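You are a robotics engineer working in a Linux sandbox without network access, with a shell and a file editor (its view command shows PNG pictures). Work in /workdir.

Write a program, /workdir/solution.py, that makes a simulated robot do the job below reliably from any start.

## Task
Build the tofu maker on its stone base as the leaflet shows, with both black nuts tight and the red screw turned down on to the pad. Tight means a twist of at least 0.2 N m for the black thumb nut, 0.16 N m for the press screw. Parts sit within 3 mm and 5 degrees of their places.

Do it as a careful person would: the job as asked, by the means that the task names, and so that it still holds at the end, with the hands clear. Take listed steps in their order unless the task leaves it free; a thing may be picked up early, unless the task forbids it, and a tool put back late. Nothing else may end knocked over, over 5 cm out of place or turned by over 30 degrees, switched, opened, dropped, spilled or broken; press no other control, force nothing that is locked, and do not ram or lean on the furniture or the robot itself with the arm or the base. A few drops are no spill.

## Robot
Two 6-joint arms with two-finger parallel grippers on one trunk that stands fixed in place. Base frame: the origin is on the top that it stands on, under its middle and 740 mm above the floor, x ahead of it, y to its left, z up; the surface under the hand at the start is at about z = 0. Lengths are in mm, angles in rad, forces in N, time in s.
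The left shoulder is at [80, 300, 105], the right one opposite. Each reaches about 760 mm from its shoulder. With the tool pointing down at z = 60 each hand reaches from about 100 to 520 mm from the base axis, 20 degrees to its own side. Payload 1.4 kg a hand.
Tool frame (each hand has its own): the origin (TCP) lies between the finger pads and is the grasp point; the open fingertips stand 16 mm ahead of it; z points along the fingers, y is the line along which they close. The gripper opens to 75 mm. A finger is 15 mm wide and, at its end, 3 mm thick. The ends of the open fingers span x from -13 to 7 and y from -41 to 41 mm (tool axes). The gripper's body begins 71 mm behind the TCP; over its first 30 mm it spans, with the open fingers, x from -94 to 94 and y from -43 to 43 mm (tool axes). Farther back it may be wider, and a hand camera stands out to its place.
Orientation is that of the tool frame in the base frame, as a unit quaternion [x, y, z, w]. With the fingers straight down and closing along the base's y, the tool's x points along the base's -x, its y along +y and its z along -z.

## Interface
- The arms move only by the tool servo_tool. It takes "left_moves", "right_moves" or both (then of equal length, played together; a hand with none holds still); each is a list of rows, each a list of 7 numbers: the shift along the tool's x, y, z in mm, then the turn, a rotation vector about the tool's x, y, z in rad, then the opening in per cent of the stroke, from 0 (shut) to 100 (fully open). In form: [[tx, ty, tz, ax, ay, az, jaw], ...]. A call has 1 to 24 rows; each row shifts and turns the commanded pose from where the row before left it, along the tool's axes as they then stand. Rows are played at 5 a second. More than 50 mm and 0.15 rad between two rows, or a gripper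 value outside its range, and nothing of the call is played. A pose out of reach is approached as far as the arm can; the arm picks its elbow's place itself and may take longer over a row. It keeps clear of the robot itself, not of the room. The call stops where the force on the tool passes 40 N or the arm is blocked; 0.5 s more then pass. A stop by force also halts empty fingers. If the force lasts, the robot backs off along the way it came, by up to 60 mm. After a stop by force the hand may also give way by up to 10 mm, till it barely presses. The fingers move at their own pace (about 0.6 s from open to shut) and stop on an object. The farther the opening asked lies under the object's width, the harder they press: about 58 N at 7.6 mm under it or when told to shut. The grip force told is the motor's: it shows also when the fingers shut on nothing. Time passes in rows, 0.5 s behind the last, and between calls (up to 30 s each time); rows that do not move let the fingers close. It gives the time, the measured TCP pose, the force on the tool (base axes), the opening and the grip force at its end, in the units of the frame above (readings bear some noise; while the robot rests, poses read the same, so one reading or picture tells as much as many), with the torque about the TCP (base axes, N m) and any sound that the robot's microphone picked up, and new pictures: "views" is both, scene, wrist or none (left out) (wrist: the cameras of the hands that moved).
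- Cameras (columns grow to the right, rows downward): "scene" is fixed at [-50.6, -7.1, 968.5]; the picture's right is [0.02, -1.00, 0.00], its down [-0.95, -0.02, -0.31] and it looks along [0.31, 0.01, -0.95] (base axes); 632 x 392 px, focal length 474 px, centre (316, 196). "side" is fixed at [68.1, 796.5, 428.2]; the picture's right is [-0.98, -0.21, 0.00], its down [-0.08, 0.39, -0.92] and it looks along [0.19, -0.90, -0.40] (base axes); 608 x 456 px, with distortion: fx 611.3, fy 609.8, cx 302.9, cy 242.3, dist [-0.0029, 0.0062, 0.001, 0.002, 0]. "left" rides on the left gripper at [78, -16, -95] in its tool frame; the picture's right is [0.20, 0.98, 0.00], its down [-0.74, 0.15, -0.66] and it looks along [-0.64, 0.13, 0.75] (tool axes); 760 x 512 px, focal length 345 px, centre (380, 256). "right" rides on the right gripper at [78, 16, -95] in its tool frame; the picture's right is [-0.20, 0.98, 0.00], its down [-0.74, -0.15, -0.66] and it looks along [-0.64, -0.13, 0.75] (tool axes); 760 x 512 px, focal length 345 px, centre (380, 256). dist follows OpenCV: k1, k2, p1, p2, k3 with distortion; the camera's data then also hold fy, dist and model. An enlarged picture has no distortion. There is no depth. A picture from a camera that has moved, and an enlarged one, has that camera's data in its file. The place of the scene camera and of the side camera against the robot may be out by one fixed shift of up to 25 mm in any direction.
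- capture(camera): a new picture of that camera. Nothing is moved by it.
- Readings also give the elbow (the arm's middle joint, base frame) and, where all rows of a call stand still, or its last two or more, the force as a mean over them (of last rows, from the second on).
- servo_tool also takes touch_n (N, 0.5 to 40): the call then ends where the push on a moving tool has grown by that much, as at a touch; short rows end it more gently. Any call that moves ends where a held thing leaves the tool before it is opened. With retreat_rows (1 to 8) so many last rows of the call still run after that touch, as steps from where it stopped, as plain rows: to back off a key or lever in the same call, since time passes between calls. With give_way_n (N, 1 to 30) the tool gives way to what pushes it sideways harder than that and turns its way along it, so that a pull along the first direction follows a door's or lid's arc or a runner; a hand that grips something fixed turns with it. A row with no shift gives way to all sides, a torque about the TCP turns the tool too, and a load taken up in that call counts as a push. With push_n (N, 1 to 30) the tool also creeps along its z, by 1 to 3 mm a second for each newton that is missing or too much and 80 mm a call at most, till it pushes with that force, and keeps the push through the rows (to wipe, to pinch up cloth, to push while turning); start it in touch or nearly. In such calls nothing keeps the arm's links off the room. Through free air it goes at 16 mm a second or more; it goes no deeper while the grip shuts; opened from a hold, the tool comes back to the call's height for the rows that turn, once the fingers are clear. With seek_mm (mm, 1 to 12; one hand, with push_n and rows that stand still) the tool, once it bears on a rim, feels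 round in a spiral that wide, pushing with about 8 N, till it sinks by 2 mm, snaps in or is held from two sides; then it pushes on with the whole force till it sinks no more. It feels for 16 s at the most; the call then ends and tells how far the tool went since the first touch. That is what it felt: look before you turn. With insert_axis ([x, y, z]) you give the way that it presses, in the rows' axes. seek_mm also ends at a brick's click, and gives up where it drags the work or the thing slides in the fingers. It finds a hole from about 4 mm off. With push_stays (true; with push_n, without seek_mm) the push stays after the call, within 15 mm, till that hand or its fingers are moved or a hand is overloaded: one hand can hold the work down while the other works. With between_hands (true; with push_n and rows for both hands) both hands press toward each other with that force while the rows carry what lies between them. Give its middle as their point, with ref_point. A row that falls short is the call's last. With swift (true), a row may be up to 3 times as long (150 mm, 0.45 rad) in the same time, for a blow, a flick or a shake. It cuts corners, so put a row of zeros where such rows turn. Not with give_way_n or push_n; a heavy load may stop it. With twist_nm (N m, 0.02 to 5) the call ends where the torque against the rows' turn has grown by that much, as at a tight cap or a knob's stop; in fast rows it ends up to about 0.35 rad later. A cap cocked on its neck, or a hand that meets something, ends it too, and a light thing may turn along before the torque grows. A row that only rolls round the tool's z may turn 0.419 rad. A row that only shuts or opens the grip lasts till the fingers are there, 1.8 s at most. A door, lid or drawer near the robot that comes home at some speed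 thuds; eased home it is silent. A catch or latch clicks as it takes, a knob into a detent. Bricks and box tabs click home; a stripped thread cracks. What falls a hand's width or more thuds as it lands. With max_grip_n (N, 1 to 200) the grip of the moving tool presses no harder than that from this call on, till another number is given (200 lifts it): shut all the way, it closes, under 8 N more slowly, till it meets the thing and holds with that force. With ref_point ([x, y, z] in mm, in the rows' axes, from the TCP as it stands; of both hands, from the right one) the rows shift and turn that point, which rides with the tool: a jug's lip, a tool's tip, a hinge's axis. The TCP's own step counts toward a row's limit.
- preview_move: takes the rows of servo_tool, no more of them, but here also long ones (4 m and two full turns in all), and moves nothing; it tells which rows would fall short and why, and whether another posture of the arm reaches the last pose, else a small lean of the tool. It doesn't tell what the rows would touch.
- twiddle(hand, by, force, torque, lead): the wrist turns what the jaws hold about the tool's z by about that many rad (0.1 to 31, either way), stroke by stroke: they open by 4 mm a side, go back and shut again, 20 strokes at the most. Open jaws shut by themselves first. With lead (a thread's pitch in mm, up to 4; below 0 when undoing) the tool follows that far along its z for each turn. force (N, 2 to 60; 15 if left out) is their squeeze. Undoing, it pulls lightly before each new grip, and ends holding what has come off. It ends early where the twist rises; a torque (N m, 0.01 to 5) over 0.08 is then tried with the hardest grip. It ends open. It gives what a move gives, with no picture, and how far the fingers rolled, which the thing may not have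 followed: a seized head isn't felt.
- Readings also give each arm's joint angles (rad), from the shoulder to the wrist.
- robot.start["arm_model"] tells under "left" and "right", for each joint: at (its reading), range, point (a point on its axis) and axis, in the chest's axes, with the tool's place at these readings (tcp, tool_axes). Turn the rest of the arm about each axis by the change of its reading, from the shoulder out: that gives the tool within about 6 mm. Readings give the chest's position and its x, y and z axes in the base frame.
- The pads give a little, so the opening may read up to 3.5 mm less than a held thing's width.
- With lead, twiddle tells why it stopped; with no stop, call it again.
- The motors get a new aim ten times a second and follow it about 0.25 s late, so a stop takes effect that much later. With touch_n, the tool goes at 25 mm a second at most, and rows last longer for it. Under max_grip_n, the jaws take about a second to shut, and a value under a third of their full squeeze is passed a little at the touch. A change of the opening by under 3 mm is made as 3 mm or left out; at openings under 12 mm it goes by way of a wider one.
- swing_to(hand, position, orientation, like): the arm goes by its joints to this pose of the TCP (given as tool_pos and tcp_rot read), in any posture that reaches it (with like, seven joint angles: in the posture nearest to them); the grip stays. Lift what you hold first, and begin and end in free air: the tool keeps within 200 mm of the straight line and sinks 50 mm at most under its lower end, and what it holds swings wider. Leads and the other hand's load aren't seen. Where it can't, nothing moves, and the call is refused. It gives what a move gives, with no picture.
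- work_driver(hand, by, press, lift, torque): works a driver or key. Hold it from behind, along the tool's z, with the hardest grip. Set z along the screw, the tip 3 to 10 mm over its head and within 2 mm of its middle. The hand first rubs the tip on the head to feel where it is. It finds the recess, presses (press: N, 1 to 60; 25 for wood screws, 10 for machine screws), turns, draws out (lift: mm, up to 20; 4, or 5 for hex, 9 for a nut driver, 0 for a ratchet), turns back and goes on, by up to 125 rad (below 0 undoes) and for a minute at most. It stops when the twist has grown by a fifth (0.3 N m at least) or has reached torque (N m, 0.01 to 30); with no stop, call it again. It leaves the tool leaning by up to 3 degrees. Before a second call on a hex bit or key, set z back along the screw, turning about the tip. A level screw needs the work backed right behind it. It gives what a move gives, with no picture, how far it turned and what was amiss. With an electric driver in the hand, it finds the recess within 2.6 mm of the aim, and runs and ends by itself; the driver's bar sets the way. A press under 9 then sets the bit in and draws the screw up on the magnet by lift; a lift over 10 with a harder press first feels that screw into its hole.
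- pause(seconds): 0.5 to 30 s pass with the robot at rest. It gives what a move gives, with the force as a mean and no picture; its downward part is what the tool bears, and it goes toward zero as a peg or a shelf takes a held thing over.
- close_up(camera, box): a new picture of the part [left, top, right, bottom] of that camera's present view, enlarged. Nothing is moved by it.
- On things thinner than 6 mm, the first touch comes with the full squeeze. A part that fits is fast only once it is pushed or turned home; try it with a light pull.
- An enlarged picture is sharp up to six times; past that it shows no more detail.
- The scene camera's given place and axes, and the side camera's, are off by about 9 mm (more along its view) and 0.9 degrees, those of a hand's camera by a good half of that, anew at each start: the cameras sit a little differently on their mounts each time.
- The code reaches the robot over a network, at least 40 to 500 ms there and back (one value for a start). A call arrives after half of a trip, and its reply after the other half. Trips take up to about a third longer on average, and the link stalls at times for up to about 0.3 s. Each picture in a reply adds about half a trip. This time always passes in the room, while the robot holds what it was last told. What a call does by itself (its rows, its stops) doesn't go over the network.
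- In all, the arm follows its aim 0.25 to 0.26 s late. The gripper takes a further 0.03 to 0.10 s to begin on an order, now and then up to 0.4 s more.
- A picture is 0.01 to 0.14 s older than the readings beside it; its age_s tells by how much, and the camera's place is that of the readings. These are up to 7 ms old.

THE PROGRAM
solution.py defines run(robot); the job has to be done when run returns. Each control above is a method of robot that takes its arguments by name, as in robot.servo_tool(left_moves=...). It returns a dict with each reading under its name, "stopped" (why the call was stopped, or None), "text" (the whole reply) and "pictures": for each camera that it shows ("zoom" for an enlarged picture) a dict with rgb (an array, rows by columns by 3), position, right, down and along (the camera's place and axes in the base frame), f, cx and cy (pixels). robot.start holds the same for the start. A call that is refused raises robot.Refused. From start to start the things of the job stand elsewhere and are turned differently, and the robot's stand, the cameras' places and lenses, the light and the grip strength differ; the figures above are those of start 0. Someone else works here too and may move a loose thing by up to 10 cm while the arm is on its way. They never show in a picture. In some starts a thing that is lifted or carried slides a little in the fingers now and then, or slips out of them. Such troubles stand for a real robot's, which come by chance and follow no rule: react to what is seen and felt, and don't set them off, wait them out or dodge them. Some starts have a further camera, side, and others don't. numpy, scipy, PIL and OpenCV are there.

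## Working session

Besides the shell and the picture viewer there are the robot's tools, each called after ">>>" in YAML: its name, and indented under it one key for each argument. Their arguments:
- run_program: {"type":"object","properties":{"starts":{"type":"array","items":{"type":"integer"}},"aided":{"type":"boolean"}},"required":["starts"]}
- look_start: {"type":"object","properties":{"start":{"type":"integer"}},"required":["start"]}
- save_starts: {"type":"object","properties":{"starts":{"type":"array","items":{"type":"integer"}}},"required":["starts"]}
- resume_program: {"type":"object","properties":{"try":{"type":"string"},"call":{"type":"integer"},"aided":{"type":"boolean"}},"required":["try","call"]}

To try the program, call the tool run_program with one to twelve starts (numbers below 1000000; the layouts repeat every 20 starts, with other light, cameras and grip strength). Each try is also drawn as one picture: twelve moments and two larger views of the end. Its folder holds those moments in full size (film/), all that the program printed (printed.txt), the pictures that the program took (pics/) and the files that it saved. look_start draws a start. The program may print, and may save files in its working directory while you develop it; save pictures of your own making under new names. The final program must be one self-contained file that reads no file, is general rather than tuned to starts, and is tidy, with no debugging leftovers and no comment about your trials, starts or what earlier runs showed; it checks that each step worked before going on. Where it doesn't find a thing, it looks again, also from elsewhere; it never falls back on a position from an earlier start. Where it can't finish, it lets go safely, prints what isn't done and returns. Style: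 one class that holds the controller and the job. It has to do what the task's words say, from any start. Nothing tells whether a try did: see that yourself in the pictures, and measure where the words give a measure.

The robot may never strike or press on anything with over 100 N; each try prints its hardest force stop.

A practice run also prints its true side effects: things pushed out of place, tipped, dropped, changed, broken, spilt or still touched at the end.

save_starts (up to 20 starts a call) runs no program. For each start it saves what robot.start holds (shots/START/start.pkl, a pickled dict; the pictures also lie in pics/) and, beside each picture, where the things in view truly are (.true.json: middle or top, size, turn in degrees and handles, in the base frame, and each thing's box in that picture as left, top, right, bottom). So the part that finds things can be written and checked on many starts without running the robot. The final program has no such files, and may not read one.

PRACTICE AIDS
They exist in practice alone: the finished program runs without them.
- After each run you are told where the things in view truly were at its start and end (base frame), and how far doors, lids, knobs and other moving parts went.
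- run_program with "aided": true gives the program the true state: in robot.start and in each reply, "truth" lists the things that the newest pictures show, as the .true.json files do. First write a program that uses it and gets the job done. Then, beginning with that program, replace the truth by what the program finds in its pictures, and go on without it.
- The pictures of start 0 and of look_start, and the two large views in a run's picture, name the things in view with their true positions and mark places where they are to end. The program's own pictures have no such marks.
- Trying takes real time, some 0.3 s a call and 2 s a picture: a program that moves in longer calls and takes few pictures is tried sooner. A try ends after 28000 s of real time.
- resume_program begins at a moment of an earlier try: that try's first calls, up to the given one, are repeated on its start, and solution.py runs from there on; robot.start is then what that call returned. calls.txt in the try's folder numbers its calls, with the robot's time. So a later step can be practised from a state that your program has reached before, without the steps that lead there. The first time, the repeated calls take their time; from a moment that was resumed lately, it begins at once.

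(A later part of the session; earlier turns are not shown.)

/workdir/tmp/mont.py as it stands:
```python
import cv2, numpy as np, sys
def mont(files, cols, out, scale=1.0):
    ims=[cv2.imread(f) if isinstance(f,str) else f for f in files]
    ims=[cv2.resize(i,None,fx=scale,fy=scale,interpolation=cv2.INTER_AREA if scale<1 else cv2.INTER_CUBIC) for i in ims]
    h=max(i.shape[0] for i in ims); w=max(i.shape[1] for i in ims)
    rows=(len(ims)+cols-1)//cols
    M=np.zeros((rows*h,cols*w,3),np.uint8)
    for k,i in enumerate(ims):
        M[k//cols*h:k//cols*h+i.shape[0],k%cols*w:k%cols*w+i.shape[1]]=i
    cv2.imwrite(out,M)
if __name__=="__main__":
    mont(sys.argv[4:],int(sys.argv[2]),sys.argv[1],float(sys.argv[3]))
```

>>> run_program:
  starts: [6]
  aided: true

```text
start 6: the program ran to its end; ended at 77 s after 84 calls; force stops 0; side effects: none; picture: runs/005_start6/film.png
truly, at the start (base frame, mm): tofu maker base middle [339.0, 141.0, 88.0], turned -94.0 degrees; drain plate middle [293.0, -84.0, 6.0], turned -87.0 degrees; long mould wall middle [243.0, -269.0, 40.0], turned -13.0 degrees; short mould wall middle [262.0, -183.0, 40.0], turned -13.0 degrees; long mould wall middle [233.0, -312.0, 40.0], turned -13.0 degrees; short mould wall middle [253.0, -226.0, 40.0], turned -13.0 degrees; pressing board middle [191.0, 89.0, 20.0], turned -114.0 degrees; pressure pad middle [172.0, -58.0, 8.0], turned -62.0 degrees; cross beam middle [460.0, 119.0, 10.0], turned -88.0 degrees; black thumb nut middle [377.0, -52.0, 8.0], turned -106.0 degrees; black thumb nut middle [430.0, -124.0, 8.0], turned -107.0 degrees; press screw middle [176.0, 263.0, 41.0], turned -60.0 degrees; drying rack middle [248.0, -247.0, 10.0], turned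 -13.0 degrees; green leaf glass middle [305.0, 460.0, 38.0], turned -90.0 degrees; screw stand middle [176.0, 263.0, 16.0], turned -60.0 degrees; amber tea flask middle [210.0, 460.0, 33.0], turned -90.0 degrees
truly, at the end (base frame, mm): tofu maker base middle [339.0, 141.0, 88.0], turned -94.0 degrees; drain plate middle [293.0, -84.0, 6.0], turned -87.0 degrees; long mould wall middle [243.0, -269.0, 40.0], turned -13.0 degrees; short mould wall middle [262.0, -183.0, 40.0], turned -13.0 degrees; long mould wall middle [233.0, -312.0, 40.0], turned -13.0 degrees; short mould wall middle [253.0, -226.0, 40.0], turned -13.0 degrees; pressing board middle [191.0, 89.0, 20.0], turned -114.0 degrees; pressure pad middle [172.0, -58.0, 8.0], turned -62.0 degrees; cross beam middle [460.0, 119.0, 10.0], turned -88.0 degrees; black thumb nut middle [377.0, -52.0, 8.0], turned -106.0 degrees; black thumb nut middle [430.0, -124.0, 8.0], turned -107.0 degrees; press screw middle [176.0, 263.0, 41.0], turned -60.0 degrees; drying rack middle [248.0, -247.0, 10.0], turned -13.0 degrees; screw stand middle [176.0, 263.0, 16.0], turned -60.0 degrees; amber tea flask middle [210.0, 460.0, 33.0], turned -90.0 degrees; green leaf glass middle [305.0, 460.0, 38.0], turned -90.0 degrees
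 [ 2.7  -1.7  -0.6   0.23 -0.23 -0.11] F [2.1, -2.0, 0.4] None
54.9 left cmd [220. 128. 120.] err [ 2.5  -2.2  -0.3   0.11 -0.34 -0.11] F [1.5, -2.8, 0.0] None
55.8 left cmd [220. 127. 120.] err [ 2.5  -1.5  -0.4   0.11 -0.34 -0.11] F [1.5, -2.2, 1.1] None
56.6 left cmd [220. 126. 120.] err [ 1.7  -0.5  -0.5   0.23 -0.23 -0.23] F [1.0, -0.6, 0.5] None
57.5 left cmd [220. 125. 120.] err [ 1.3   0.1  -0.5   0.23 -0.23 -0.34] F [-0.4, -0.4, -1.0] None
58.4 left cmd [220. 124. 120.] err [ 1.4   1.   -0.5   0.11 -0.34 -0.23] F [-0.1, -1.1, -0.3] None
59.3 left cmd [220. 123. 120.] err [ 1.6   1.9  -0.6   0.11 -0.34 -0.23] F [-0.3, 0.4, 0.0] None
60.2 left cmd [220. 122. 120.] err [ 1.4   2.6  -0.5   0.11 -0.34 -0.23] F [0.4, 0.9, -0.2] None
61.1 left cmd [220. 121. 120.] err [ 1.1   3.4  -0.7   0.11 -0.34 -0.23] F [0.1, 1.9, -0.9] None
62.0 left cmd [220. 120. 120.] err [ 0.8   3.8  -1.1   0.23 -0.23 -0.34] F [-1.5, 2.4, -0.9] None
62.9 left cmd [220. 120. 121.] err [ 0.7   2.9  -1.1   0.23 -0.34 -0.34] F [-1.0, 2.7, -1.0] None
63.8 left cmd [220. 120. 122.] err [ 0.7   3.1  -1.6   0.23 -0.34 -0.34] F [-1.4, 2.7, -1.3] None
64.7 left cmd [220. 120. 123.] err [ 0.4   3.4  -2.    0.23 -0.23 -0.34] F [-0.8, 1.4, -1.0] None
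65.6 left cmd [220. 120. 124.] err [ 0.6   3.3  -1.8   0.23 -0.23 -0.34] F [-1.9, 1.5, -1.4] None
66.5 left cmd [220. 120. 125.] err [ 0.5   3.2  -1.4   0.23 -0.23 -0.34] F [-1.9, 0.4, -1.7] None
67.4 left cmd [220. 120. 126.] err [ 1.4   2.6  -0.6   0.11 -0.46 -0.34] F [-1.2, 1.7, -1.2] None
68.3 left cmd [220. 120. 127.] err [ 0.6   2.4  -1.4   0.23 -0.34 -0.34] F [-0.7, 1.2, -0.9] None
69.2 left cmd [220. 120. 128.] err [ 0.8   2.3  -2.    0.11 -0.34 -0.34] F [-0.4, 2.7, -1.8] None
70.2 left cmd [220. 120. 127.] err [ 0.7   2.4  -0.9   0.23 -0.34 -0.34] F [-0.3, 1.7, -1.7] None
71.1 left cmd [220. 120. 126.] err [ 0.7   2.3   0.1   0.23 -0.34 -0.34] F [-0.7, 2.5, -0.8] None
72.0 left cmd [220. 120. 125.] err [ 0.8   2.2   1.    0.11 -0.34 -0.34] F [-0.6, 0.6, -0.4] None
72.9 left cmd [220. 120. 124.] err [ 0.9   2.1   2.    0.11 -0.34 -0.34] F [1.3, 0.4, 0.6] None
73.8 left cmd [220. 120. 123.] err [ 1.2   1.9   2.6   0.11 -0.34 -0.34] F [0.4, -0.7, 0.7] None
74.7 left cmd [220. 120. 122.] err [ 0.9   1.9   2.3   0.11 -0.34 -0.34] F [0.5, 0.2, 1.5] None
75.6 left cmd [220. 120. 121.] err [ 0.9   2.    2.2   0.11 -0.34 -0.34] F [0.1, 0.5, 1.7] None
76.5 left cmd [220. 120. 120.] err [ 0.8   2.    3.2   0.11 -0.34 -0.34] F [0.0, 0.0, 1.7] None
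```

```bash
cd /workdir; head -c 9000 runs/005_start6/printed.txt | cut -c1-900; ls runs/005_start6 runs/005_start6/pics | head -60
```

```text
/workdir/runs/005_start6 True
[{'name': 'tofu maker base', 'centre': [339.0, 141.0, 88.0], 'size': [250.0, 130.0, 176.0], 'yaw': -94.0, 'tilt': 0, 'foot_top_z': [0.0, 176.0]}, {'name': 'drain plate', 'centre': [293.0, -84.0, 6.0], 'size': [108.0, 60.0, 12.0], 'yaw': -87.0, 'tilt': 0, 'foot_top_z': [0.0, 12.0]}, {'name': 'long mould wall', 'centre': [243.0, -269.0, 40.0], 'size': [170.0, 12.0, 60.0], 'yaw': -13.0, 'tilt': 0, 'foot_top_z': [10.0, 70.0]}, {'name': 'short mould wall', 'centre': [262.0, -183.0, 40.0], 'size': [120.0, 12.0, 60.0], 'yaw': -13.0, 'tilt': 0, 'foot_top_z': [10.0, 70.0]}, {'name': 'long mould wall', 'centre': [233.0, -312.0, 40.0], 'size': [170.0, 12.0, 60.0], 'yaw': -13.0, 'tilt': 0, 'foot_top_z': [10.0, 70.0]}, {'name': 'short mould wall', 'centre': [253.0, -226.0, 40.0], 'size': [120.0, 12.0, 60.0], 'yaw': -13.0, 'tilt': 0, 'foot_top_z': [10.0, 70.0]}, {'name': 'pressing board', 'centre': [1
{'stopped': None, 'text': 'every row is in reach', 'every row is in reach': '', 'truth': [{'name': 'tofu maker base', 'centre': [339.0, 141.0, 88.0], 'size': [250.0, 130.0, 176.0], 'yaw': -94.0, 'tilt': 0, 'foot_top_z': [0.0, 176.0]}, {'name': 'drain plate', 'centre': [293.0, -84.0, 6.0], 'size': [108.0, 60.0, 12.0], 'yaw': -87.0, 'tilt': 0, 'foot_top_z': [0.0, 12.0]}, {'name': 'long mould wall', 'centre': [243.0, -269.0, 40.0], 'size': [170.0, 12.0, 60.0], 'yaw': -13.0, 'tilt': 0, 'foot_top_z': [10.0, 70.0]}, {'name': 'short mould wall', 'centre': [262.0, -183.0, 40.0], 'size': [120.0, 12.0, 60.0], 'yaw': -13.0, 'tilt': 0, 'foot_top_z': [10.0, 70.0]}, {'name': 'long mould wall', 'centre': [233.0, -312.0, 40.0], 'size':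 [170.0, 12.0, 60.0], 'yaw': -13.0, 'tilt': 0, 'foot_top_z': [10.0, 70.0]}, {'name': 'short mould wall', 'centre': [253.0, -226.0, 40.0], 'size': [120.0, 12.0, 60.0], 'yaw
{'stopped': None, 'text': 'left hand would fall short: row 1 (row 1: joint 4 at its end (1 is at the shoulder); short by 164.0 mm and 0.0 rad; no clear posture reaches the last pose from here)', 'left hand would fall short': 'row 1 (row 1: joint 4 at its end (1 is at the shoulder); short by 164.0 mm and 0.0 rad; no clear posture reaches the last pose from here)', 'truth': [{'name': 'tofu maker base', 'centre': [339.0, 141.0, 88.0], 'size': [250.0, 130.0, 176.0], 'yaw': -94.0, 'tilt': 0, 'foot_top_z': [0.0, 176.0]}, {'name': 'drain plate', 'centre': [293.0, -84.0, 6.0], 'size': [108.0, 60.0, 12.0], 'yaw': -87.0, 'tilt': 0, 'foot_top_z': [0.0, 12.0]}, {'name': 'long mould wall', 'centre': [243.0, -269.0, 40.0], 'size': [170.0, 12.0, 60.0], 'yaw': -13.0, 'tilt': 0, 'foot_top_z': [10.0, 70.0]}, {'name': 'short mould wall', 'centre': [262.0, -183.0, 40.0], 'size': [120.0, 12.0, 60.0], 'yaw': 
1.2 left cmd [396.5 297.3 112.5] err [ 0.  -0.3  0.   0.   0.   0. ] F [-0.6, 0.2, -0.2] None
2.1 left cmd [396.5 297.3 112.5] err [ 0.  -0.2  0.   0.   0.   0. ] F [0.3, 0.5, -1.1] None
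t: 2.1
left_tool_pos: [396.5, 297.1, 112.5]
left_tcp_rot: [0.0, 1.0, 0.003, -0.009]
left_wrist_force: [0.3, 0.5, -1.1]
left_mean force: [-0.03, -0.2, 0.25]
left_ft_torque: [0.02, -0.01, 0.0]
left_opening: 75.1
left_grip_force: 0.0
left_joint angles: [0.009, 0.44, 0.0, 1.339, 1.381, 1.576, 0.009]
left_elbow: [192.0, 299.1, 344.2]
right_tool_pos: [396.0, -295.6, 118.8]
right_tcp_rot: [0.001, 1.0, 0.004, -0.018]
right_wrist_force: [0.6, 0.0, -0.7]
right_mean force: [0.18, 0.05, 0.39]
right_ft_torque: [-0.01, 0.0, 0.02]
right_opening: 75.1
right_grip_force: 0.1
right_joint angles: [0.009, 0.459, 0.0, 1.29, 1.429, 1.564, 0.01]
right_elbow: [197.0, -299.0, 341.9]
left joints allow a turn about the tool's z of: [2.094, -2.094]
chest position: [0.1, 0.1, 105.0]
chest axes: [[1.0, 0.0, 0.0], [0.0, 1.0, 0.0], [0.0, 0.0, 1.0]]
3.2 left cmd [400. 310. 160.] err [ 0.3  -1.1  -6.1   0.22  0.64  0.12] F [-0.8, -1.5, -1.9] None
4.5 left cmd [390. 310. 230.] err [ 0.6  -0.7   0.    0.11  0.51  0.02] F [3.7, -0.1, 4.1] None
6.0 right cmd [ 380. -300.  200.] err [ 1.9   3.5  -1.4   0.23  0.66  0.04] F [5.3, 0.0, 4.3] None
7.7 left cmd [300. 380. 230.] err [ 2.9   0.9  -0.3   0.07 -0.13  0.1 ] F [3.2, 0.1, 3.4] None
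12.4 left cmd [330. 200. 240.] err [-3.7   3.2  -1.3   0.04  0.59 -0.04] F [-2.4, 1.2, -4.8] None
14.1 left cmd [330. 140. 230.] err [ 0.2   2.5  -0.2  -0.34  0.04 -0.07] F [0.7, 0.3, -1.1] None
15.7 left cmd [260. 140. 200.] err [ 5.6   0.3   0.1   0.01 -0.74 -0.11] F [3.6, -1.2, 3.2] None
17.4 left cm
runs/005_start6:
calls.txt
film
film.png
log.pkl
pics
printed.txt
solution.py

runs/005_start6/pics:
000_left.json
000_left.png
000_right.json
000_right.png
000_scene.json
000_scene.png
000_side.json
000_side.png
010_zoom.json
010_zoom.png
011_zoom.json
011_zoom.png
012_zoom.json
012_zoom.png
013_zoom.json
013_zoom.png
014_zoom.json
014_zoom.png
015_zoom.json
015_zoom.png
016_zoom.json
016_zoom.png
017_zoom.json
017_zoom.png
018_zoom.json
018_zoom.png
022_left.json
022_left.png
024_left.json
024_left.png
027_left.json
027_left.png
029_left.json
029_left.png
031_right.json
031_right.png
034_right.json
034_right.png
037_right.json
037_right.png
039_right.json
039_right.png
042_left.json
042_left.png
```

```bash
cd /workdir; grep cmd runs/005_start6/printed.txt | sed -n 7,45p;  P=runs/005_start6/pics; python3 tmp/mont.py tmp/a.png 3 1 $P/01[0-8]*zoom.png;  python3 tmp/mont.py tmp/b.png 3 0.85 $P/0[2-4]*_{left,right}.png
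```

```text
12.4 left cmd [330. 200. 240.] err [-3.7   3.2  -1.3   0.04  0.59 -0.04] F [-2.4, 1.2, -4.8] None
14.1 left cmd [330. 140. 230.] err [ 0.2   2.5  -0.2  -0.34  0.04 -0.07] F [0.7, 0.3, -1.1] None
15.7 left cmd [260. 140. 200.] err [ 5.6   0.3   0.1   0.01 -0.74 -0.11] F [3.6, -1.2, 3.2] None
17.4 left cmd [200. 140. 120.] err [ 2.1   2.    1.4   0.36 -0.21 -0.2 ] F [0.4, 1.7, -0.5] None
19.5 left cmd [200. 140. 120.] err [-0.8  -0.1   0.9   0.15  0.74 -0.07] F [1.8, -1.4, 2.1] None
22.3 right cmd [ 280. -100.  150.] err [ 0.9  -1.1   4.1  -0.06 -0.59 -0.66] F [0.4, -0.7, 1.7] None
24.3 right cmd [ 280. -100.  100.] err [ 1.4   0.5   0.8  -0.51  0.45 -0.41] F [2.7, 1.8, 2.3] None
27.7 right cmd [ 280. -100.  130.] err [-2.6   0.   -0.5   0.32  0.07  0.47] F [-3.5, -3.2, -1.7] None
30.9 right cmd [ 250. -150.  130.] err [ 2.7   3.    0.    0.47  0.12 -0.08] F [3.3, 1.1, 1.6] None
33.0 left cmd [220. 120. 120.] err [-1.8   1.   -0.9   0.   -0.57  0.23] F [-3.8, 0.7, -3.3] None
34.2 left cmd [221. 120. 120.] err [-2.    1.1  -1.2   0.   -0.69  0.23] F [-2.3, 0.4, -2.2] None
35.1 left cmd [222. 120. 120.] err [-1.6   1.   -1.2   0.11 -0.46  0.  ] F [-2.4, 1.0, -1.8] None
36.0 left cmd [223. 120. 120.] err [-2.    1.6  -1.2   0.11 -0.46  0.  ] F [-1.7, 1.4, -2.3] None
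36.9 left cmd [224. 120. 120.] err [-1.4   1.2  -1.3   0.23 -0.46  0.  ] F [-2.1, 1.0, -1.3] None
37.8 left cmd [225. 120. 120.] err [-1.1   1.   -0.5   0.23 -0.46  0.  ] F [-3.1, 0.7, -2.4] None
38.7 left cmd [226. 120. 120.] err [-1.    1.   -0.7   0.23 -0.34 -0.11] F [-1.5, 1.7, -1.3] None
39.6 left cmd [227. 120. 120.] err [-1.1   1.6  -1.5   0.34 -0.23 -0.11] F [-2.3, 1.0, -1.4] None
40.5 left cmd [228. 120. 120.] err [-1.2   1.9  -1.3   0.34 -0.34 -0.11] F [-2.0, 2.0, -1.7] None
41.4 left cmd [227. 120. 120.] err [-0.2   1.6  -1.1   0.23 -0.34 -0.11] F [-2.0, 1.1, -1.8] None
42.3 left cmd [226. 120. 120.] err [ 0.7   1.   -1.1   0.23 -0.46 -0.23] F [-0.2, 0.2, -0.1] None
43.2 left cmd [225. 120. 120.] err [ 1.4   0.9  -1.    0.23 -0.23 -0.23] F [-0.4, 0.3, 0.1] None
44.1 left cmd [224. 120. 120.] err [ 1.9   1.   -0.8   0.23 -0.23 -0.34] F [1.0, -0.3, -0.5] None
45.0 left cmd [223. 120. 120.] err [ 2.8   1.   -0.8   0.23 -0.23 -0.34] F [0.4, -0.3, 0.0] None
45.9 left cmd [222. 120. 120.] err [ 3.6   0.8  -0.8   0.23 -0.23 -0.23] F [1.7, -0.3, 0.4] None
46.8 left cmd [221. 120. 120.] err [ 3.9   0.8  -1.4   0.34 -0.23 -0.34] F [3.1, -1.4, 1.3] None
47.7 left cmd [220. 120. 120.] err [ 4.8   0.9  -1.1   0.23 -0.23 -0.34] F [2.4, -0.8, 0.9] None
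48.6 left cmd [220. 121. 120.] err [ 4.7  -0.1  -1.1   0.23 -0.23 -0.34] F [3.4, -1.0, 0.9] None
49.5 left cmd [220. 122. 120.] err [ 4.2  -0.1  -1.1   0.23 -0.23 -0.34] F [1.8, -1.5, 1.2] None
50.4 left cmd [220. 123. 120.] err [ 3.5  -0.4  -0.9   0.23 -0.23 -0.23] F [2.1, -2.4, 0.5] None
51.3 left cmd [220. 124. 120.] err [ 3.   -0.3  -1.    0.23 -0.23 -0.11] F [0.7, -1.9, 1.0] None
52.2 left cmd [220. 125. 120.] err [ 2.5  -0.7  -1.    0.23 -0.23 -0.11] F [1.8, -2.6, 0.4] None
53.1 left cmd [220. 126. 120.] err [ 2.8  -1.3  -1.    0.23 -0.23 -0.11] F [1.4, -1.9, 0.1] None
54.0 left cmd [220. 127. 120.] err [ 2.7  -1.7  -0.6   0.23 -0.23 -0.11] F [2.1, -2.0, 0.4] None
54.9 left cmd [220. 128. 120.] err [ 2.5  -2.2  -0.3   0.11 -0.34 -0.11] F [1.5, -2.8, 0.0] None
55.8 left cmd [220. 127. 120.] err [ 2.5  -1.5  -0.4   0.11 -0.34 -0.11] F [1.5, -2.2, 1.1] None
56.6 left cmd [220. 126. 120.] err [ 1.7  -0.5  -0.5   0.23 -0.23 -0.23] F [1.0, -0.6, 0.5] None
57.5 left cmd [220. 125. 120.] err [ 1.3   0.1  -0.5   0.23 -0.23 -0.34] F [-0.4, -0.4, -1.0] None
58.4 left cmd [220. 124. 120.] err [ 1.4   1.   -0.5   0.11 -0.34 -0.23] F [-0.1, -1.1, -0.3] None
59.3 left cmd [220. 123. 120.] err [ 1.6   1.9  -0.6   0.11 -0.34 -0.23] F [-0.3, 0.4, 0.0] None
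```

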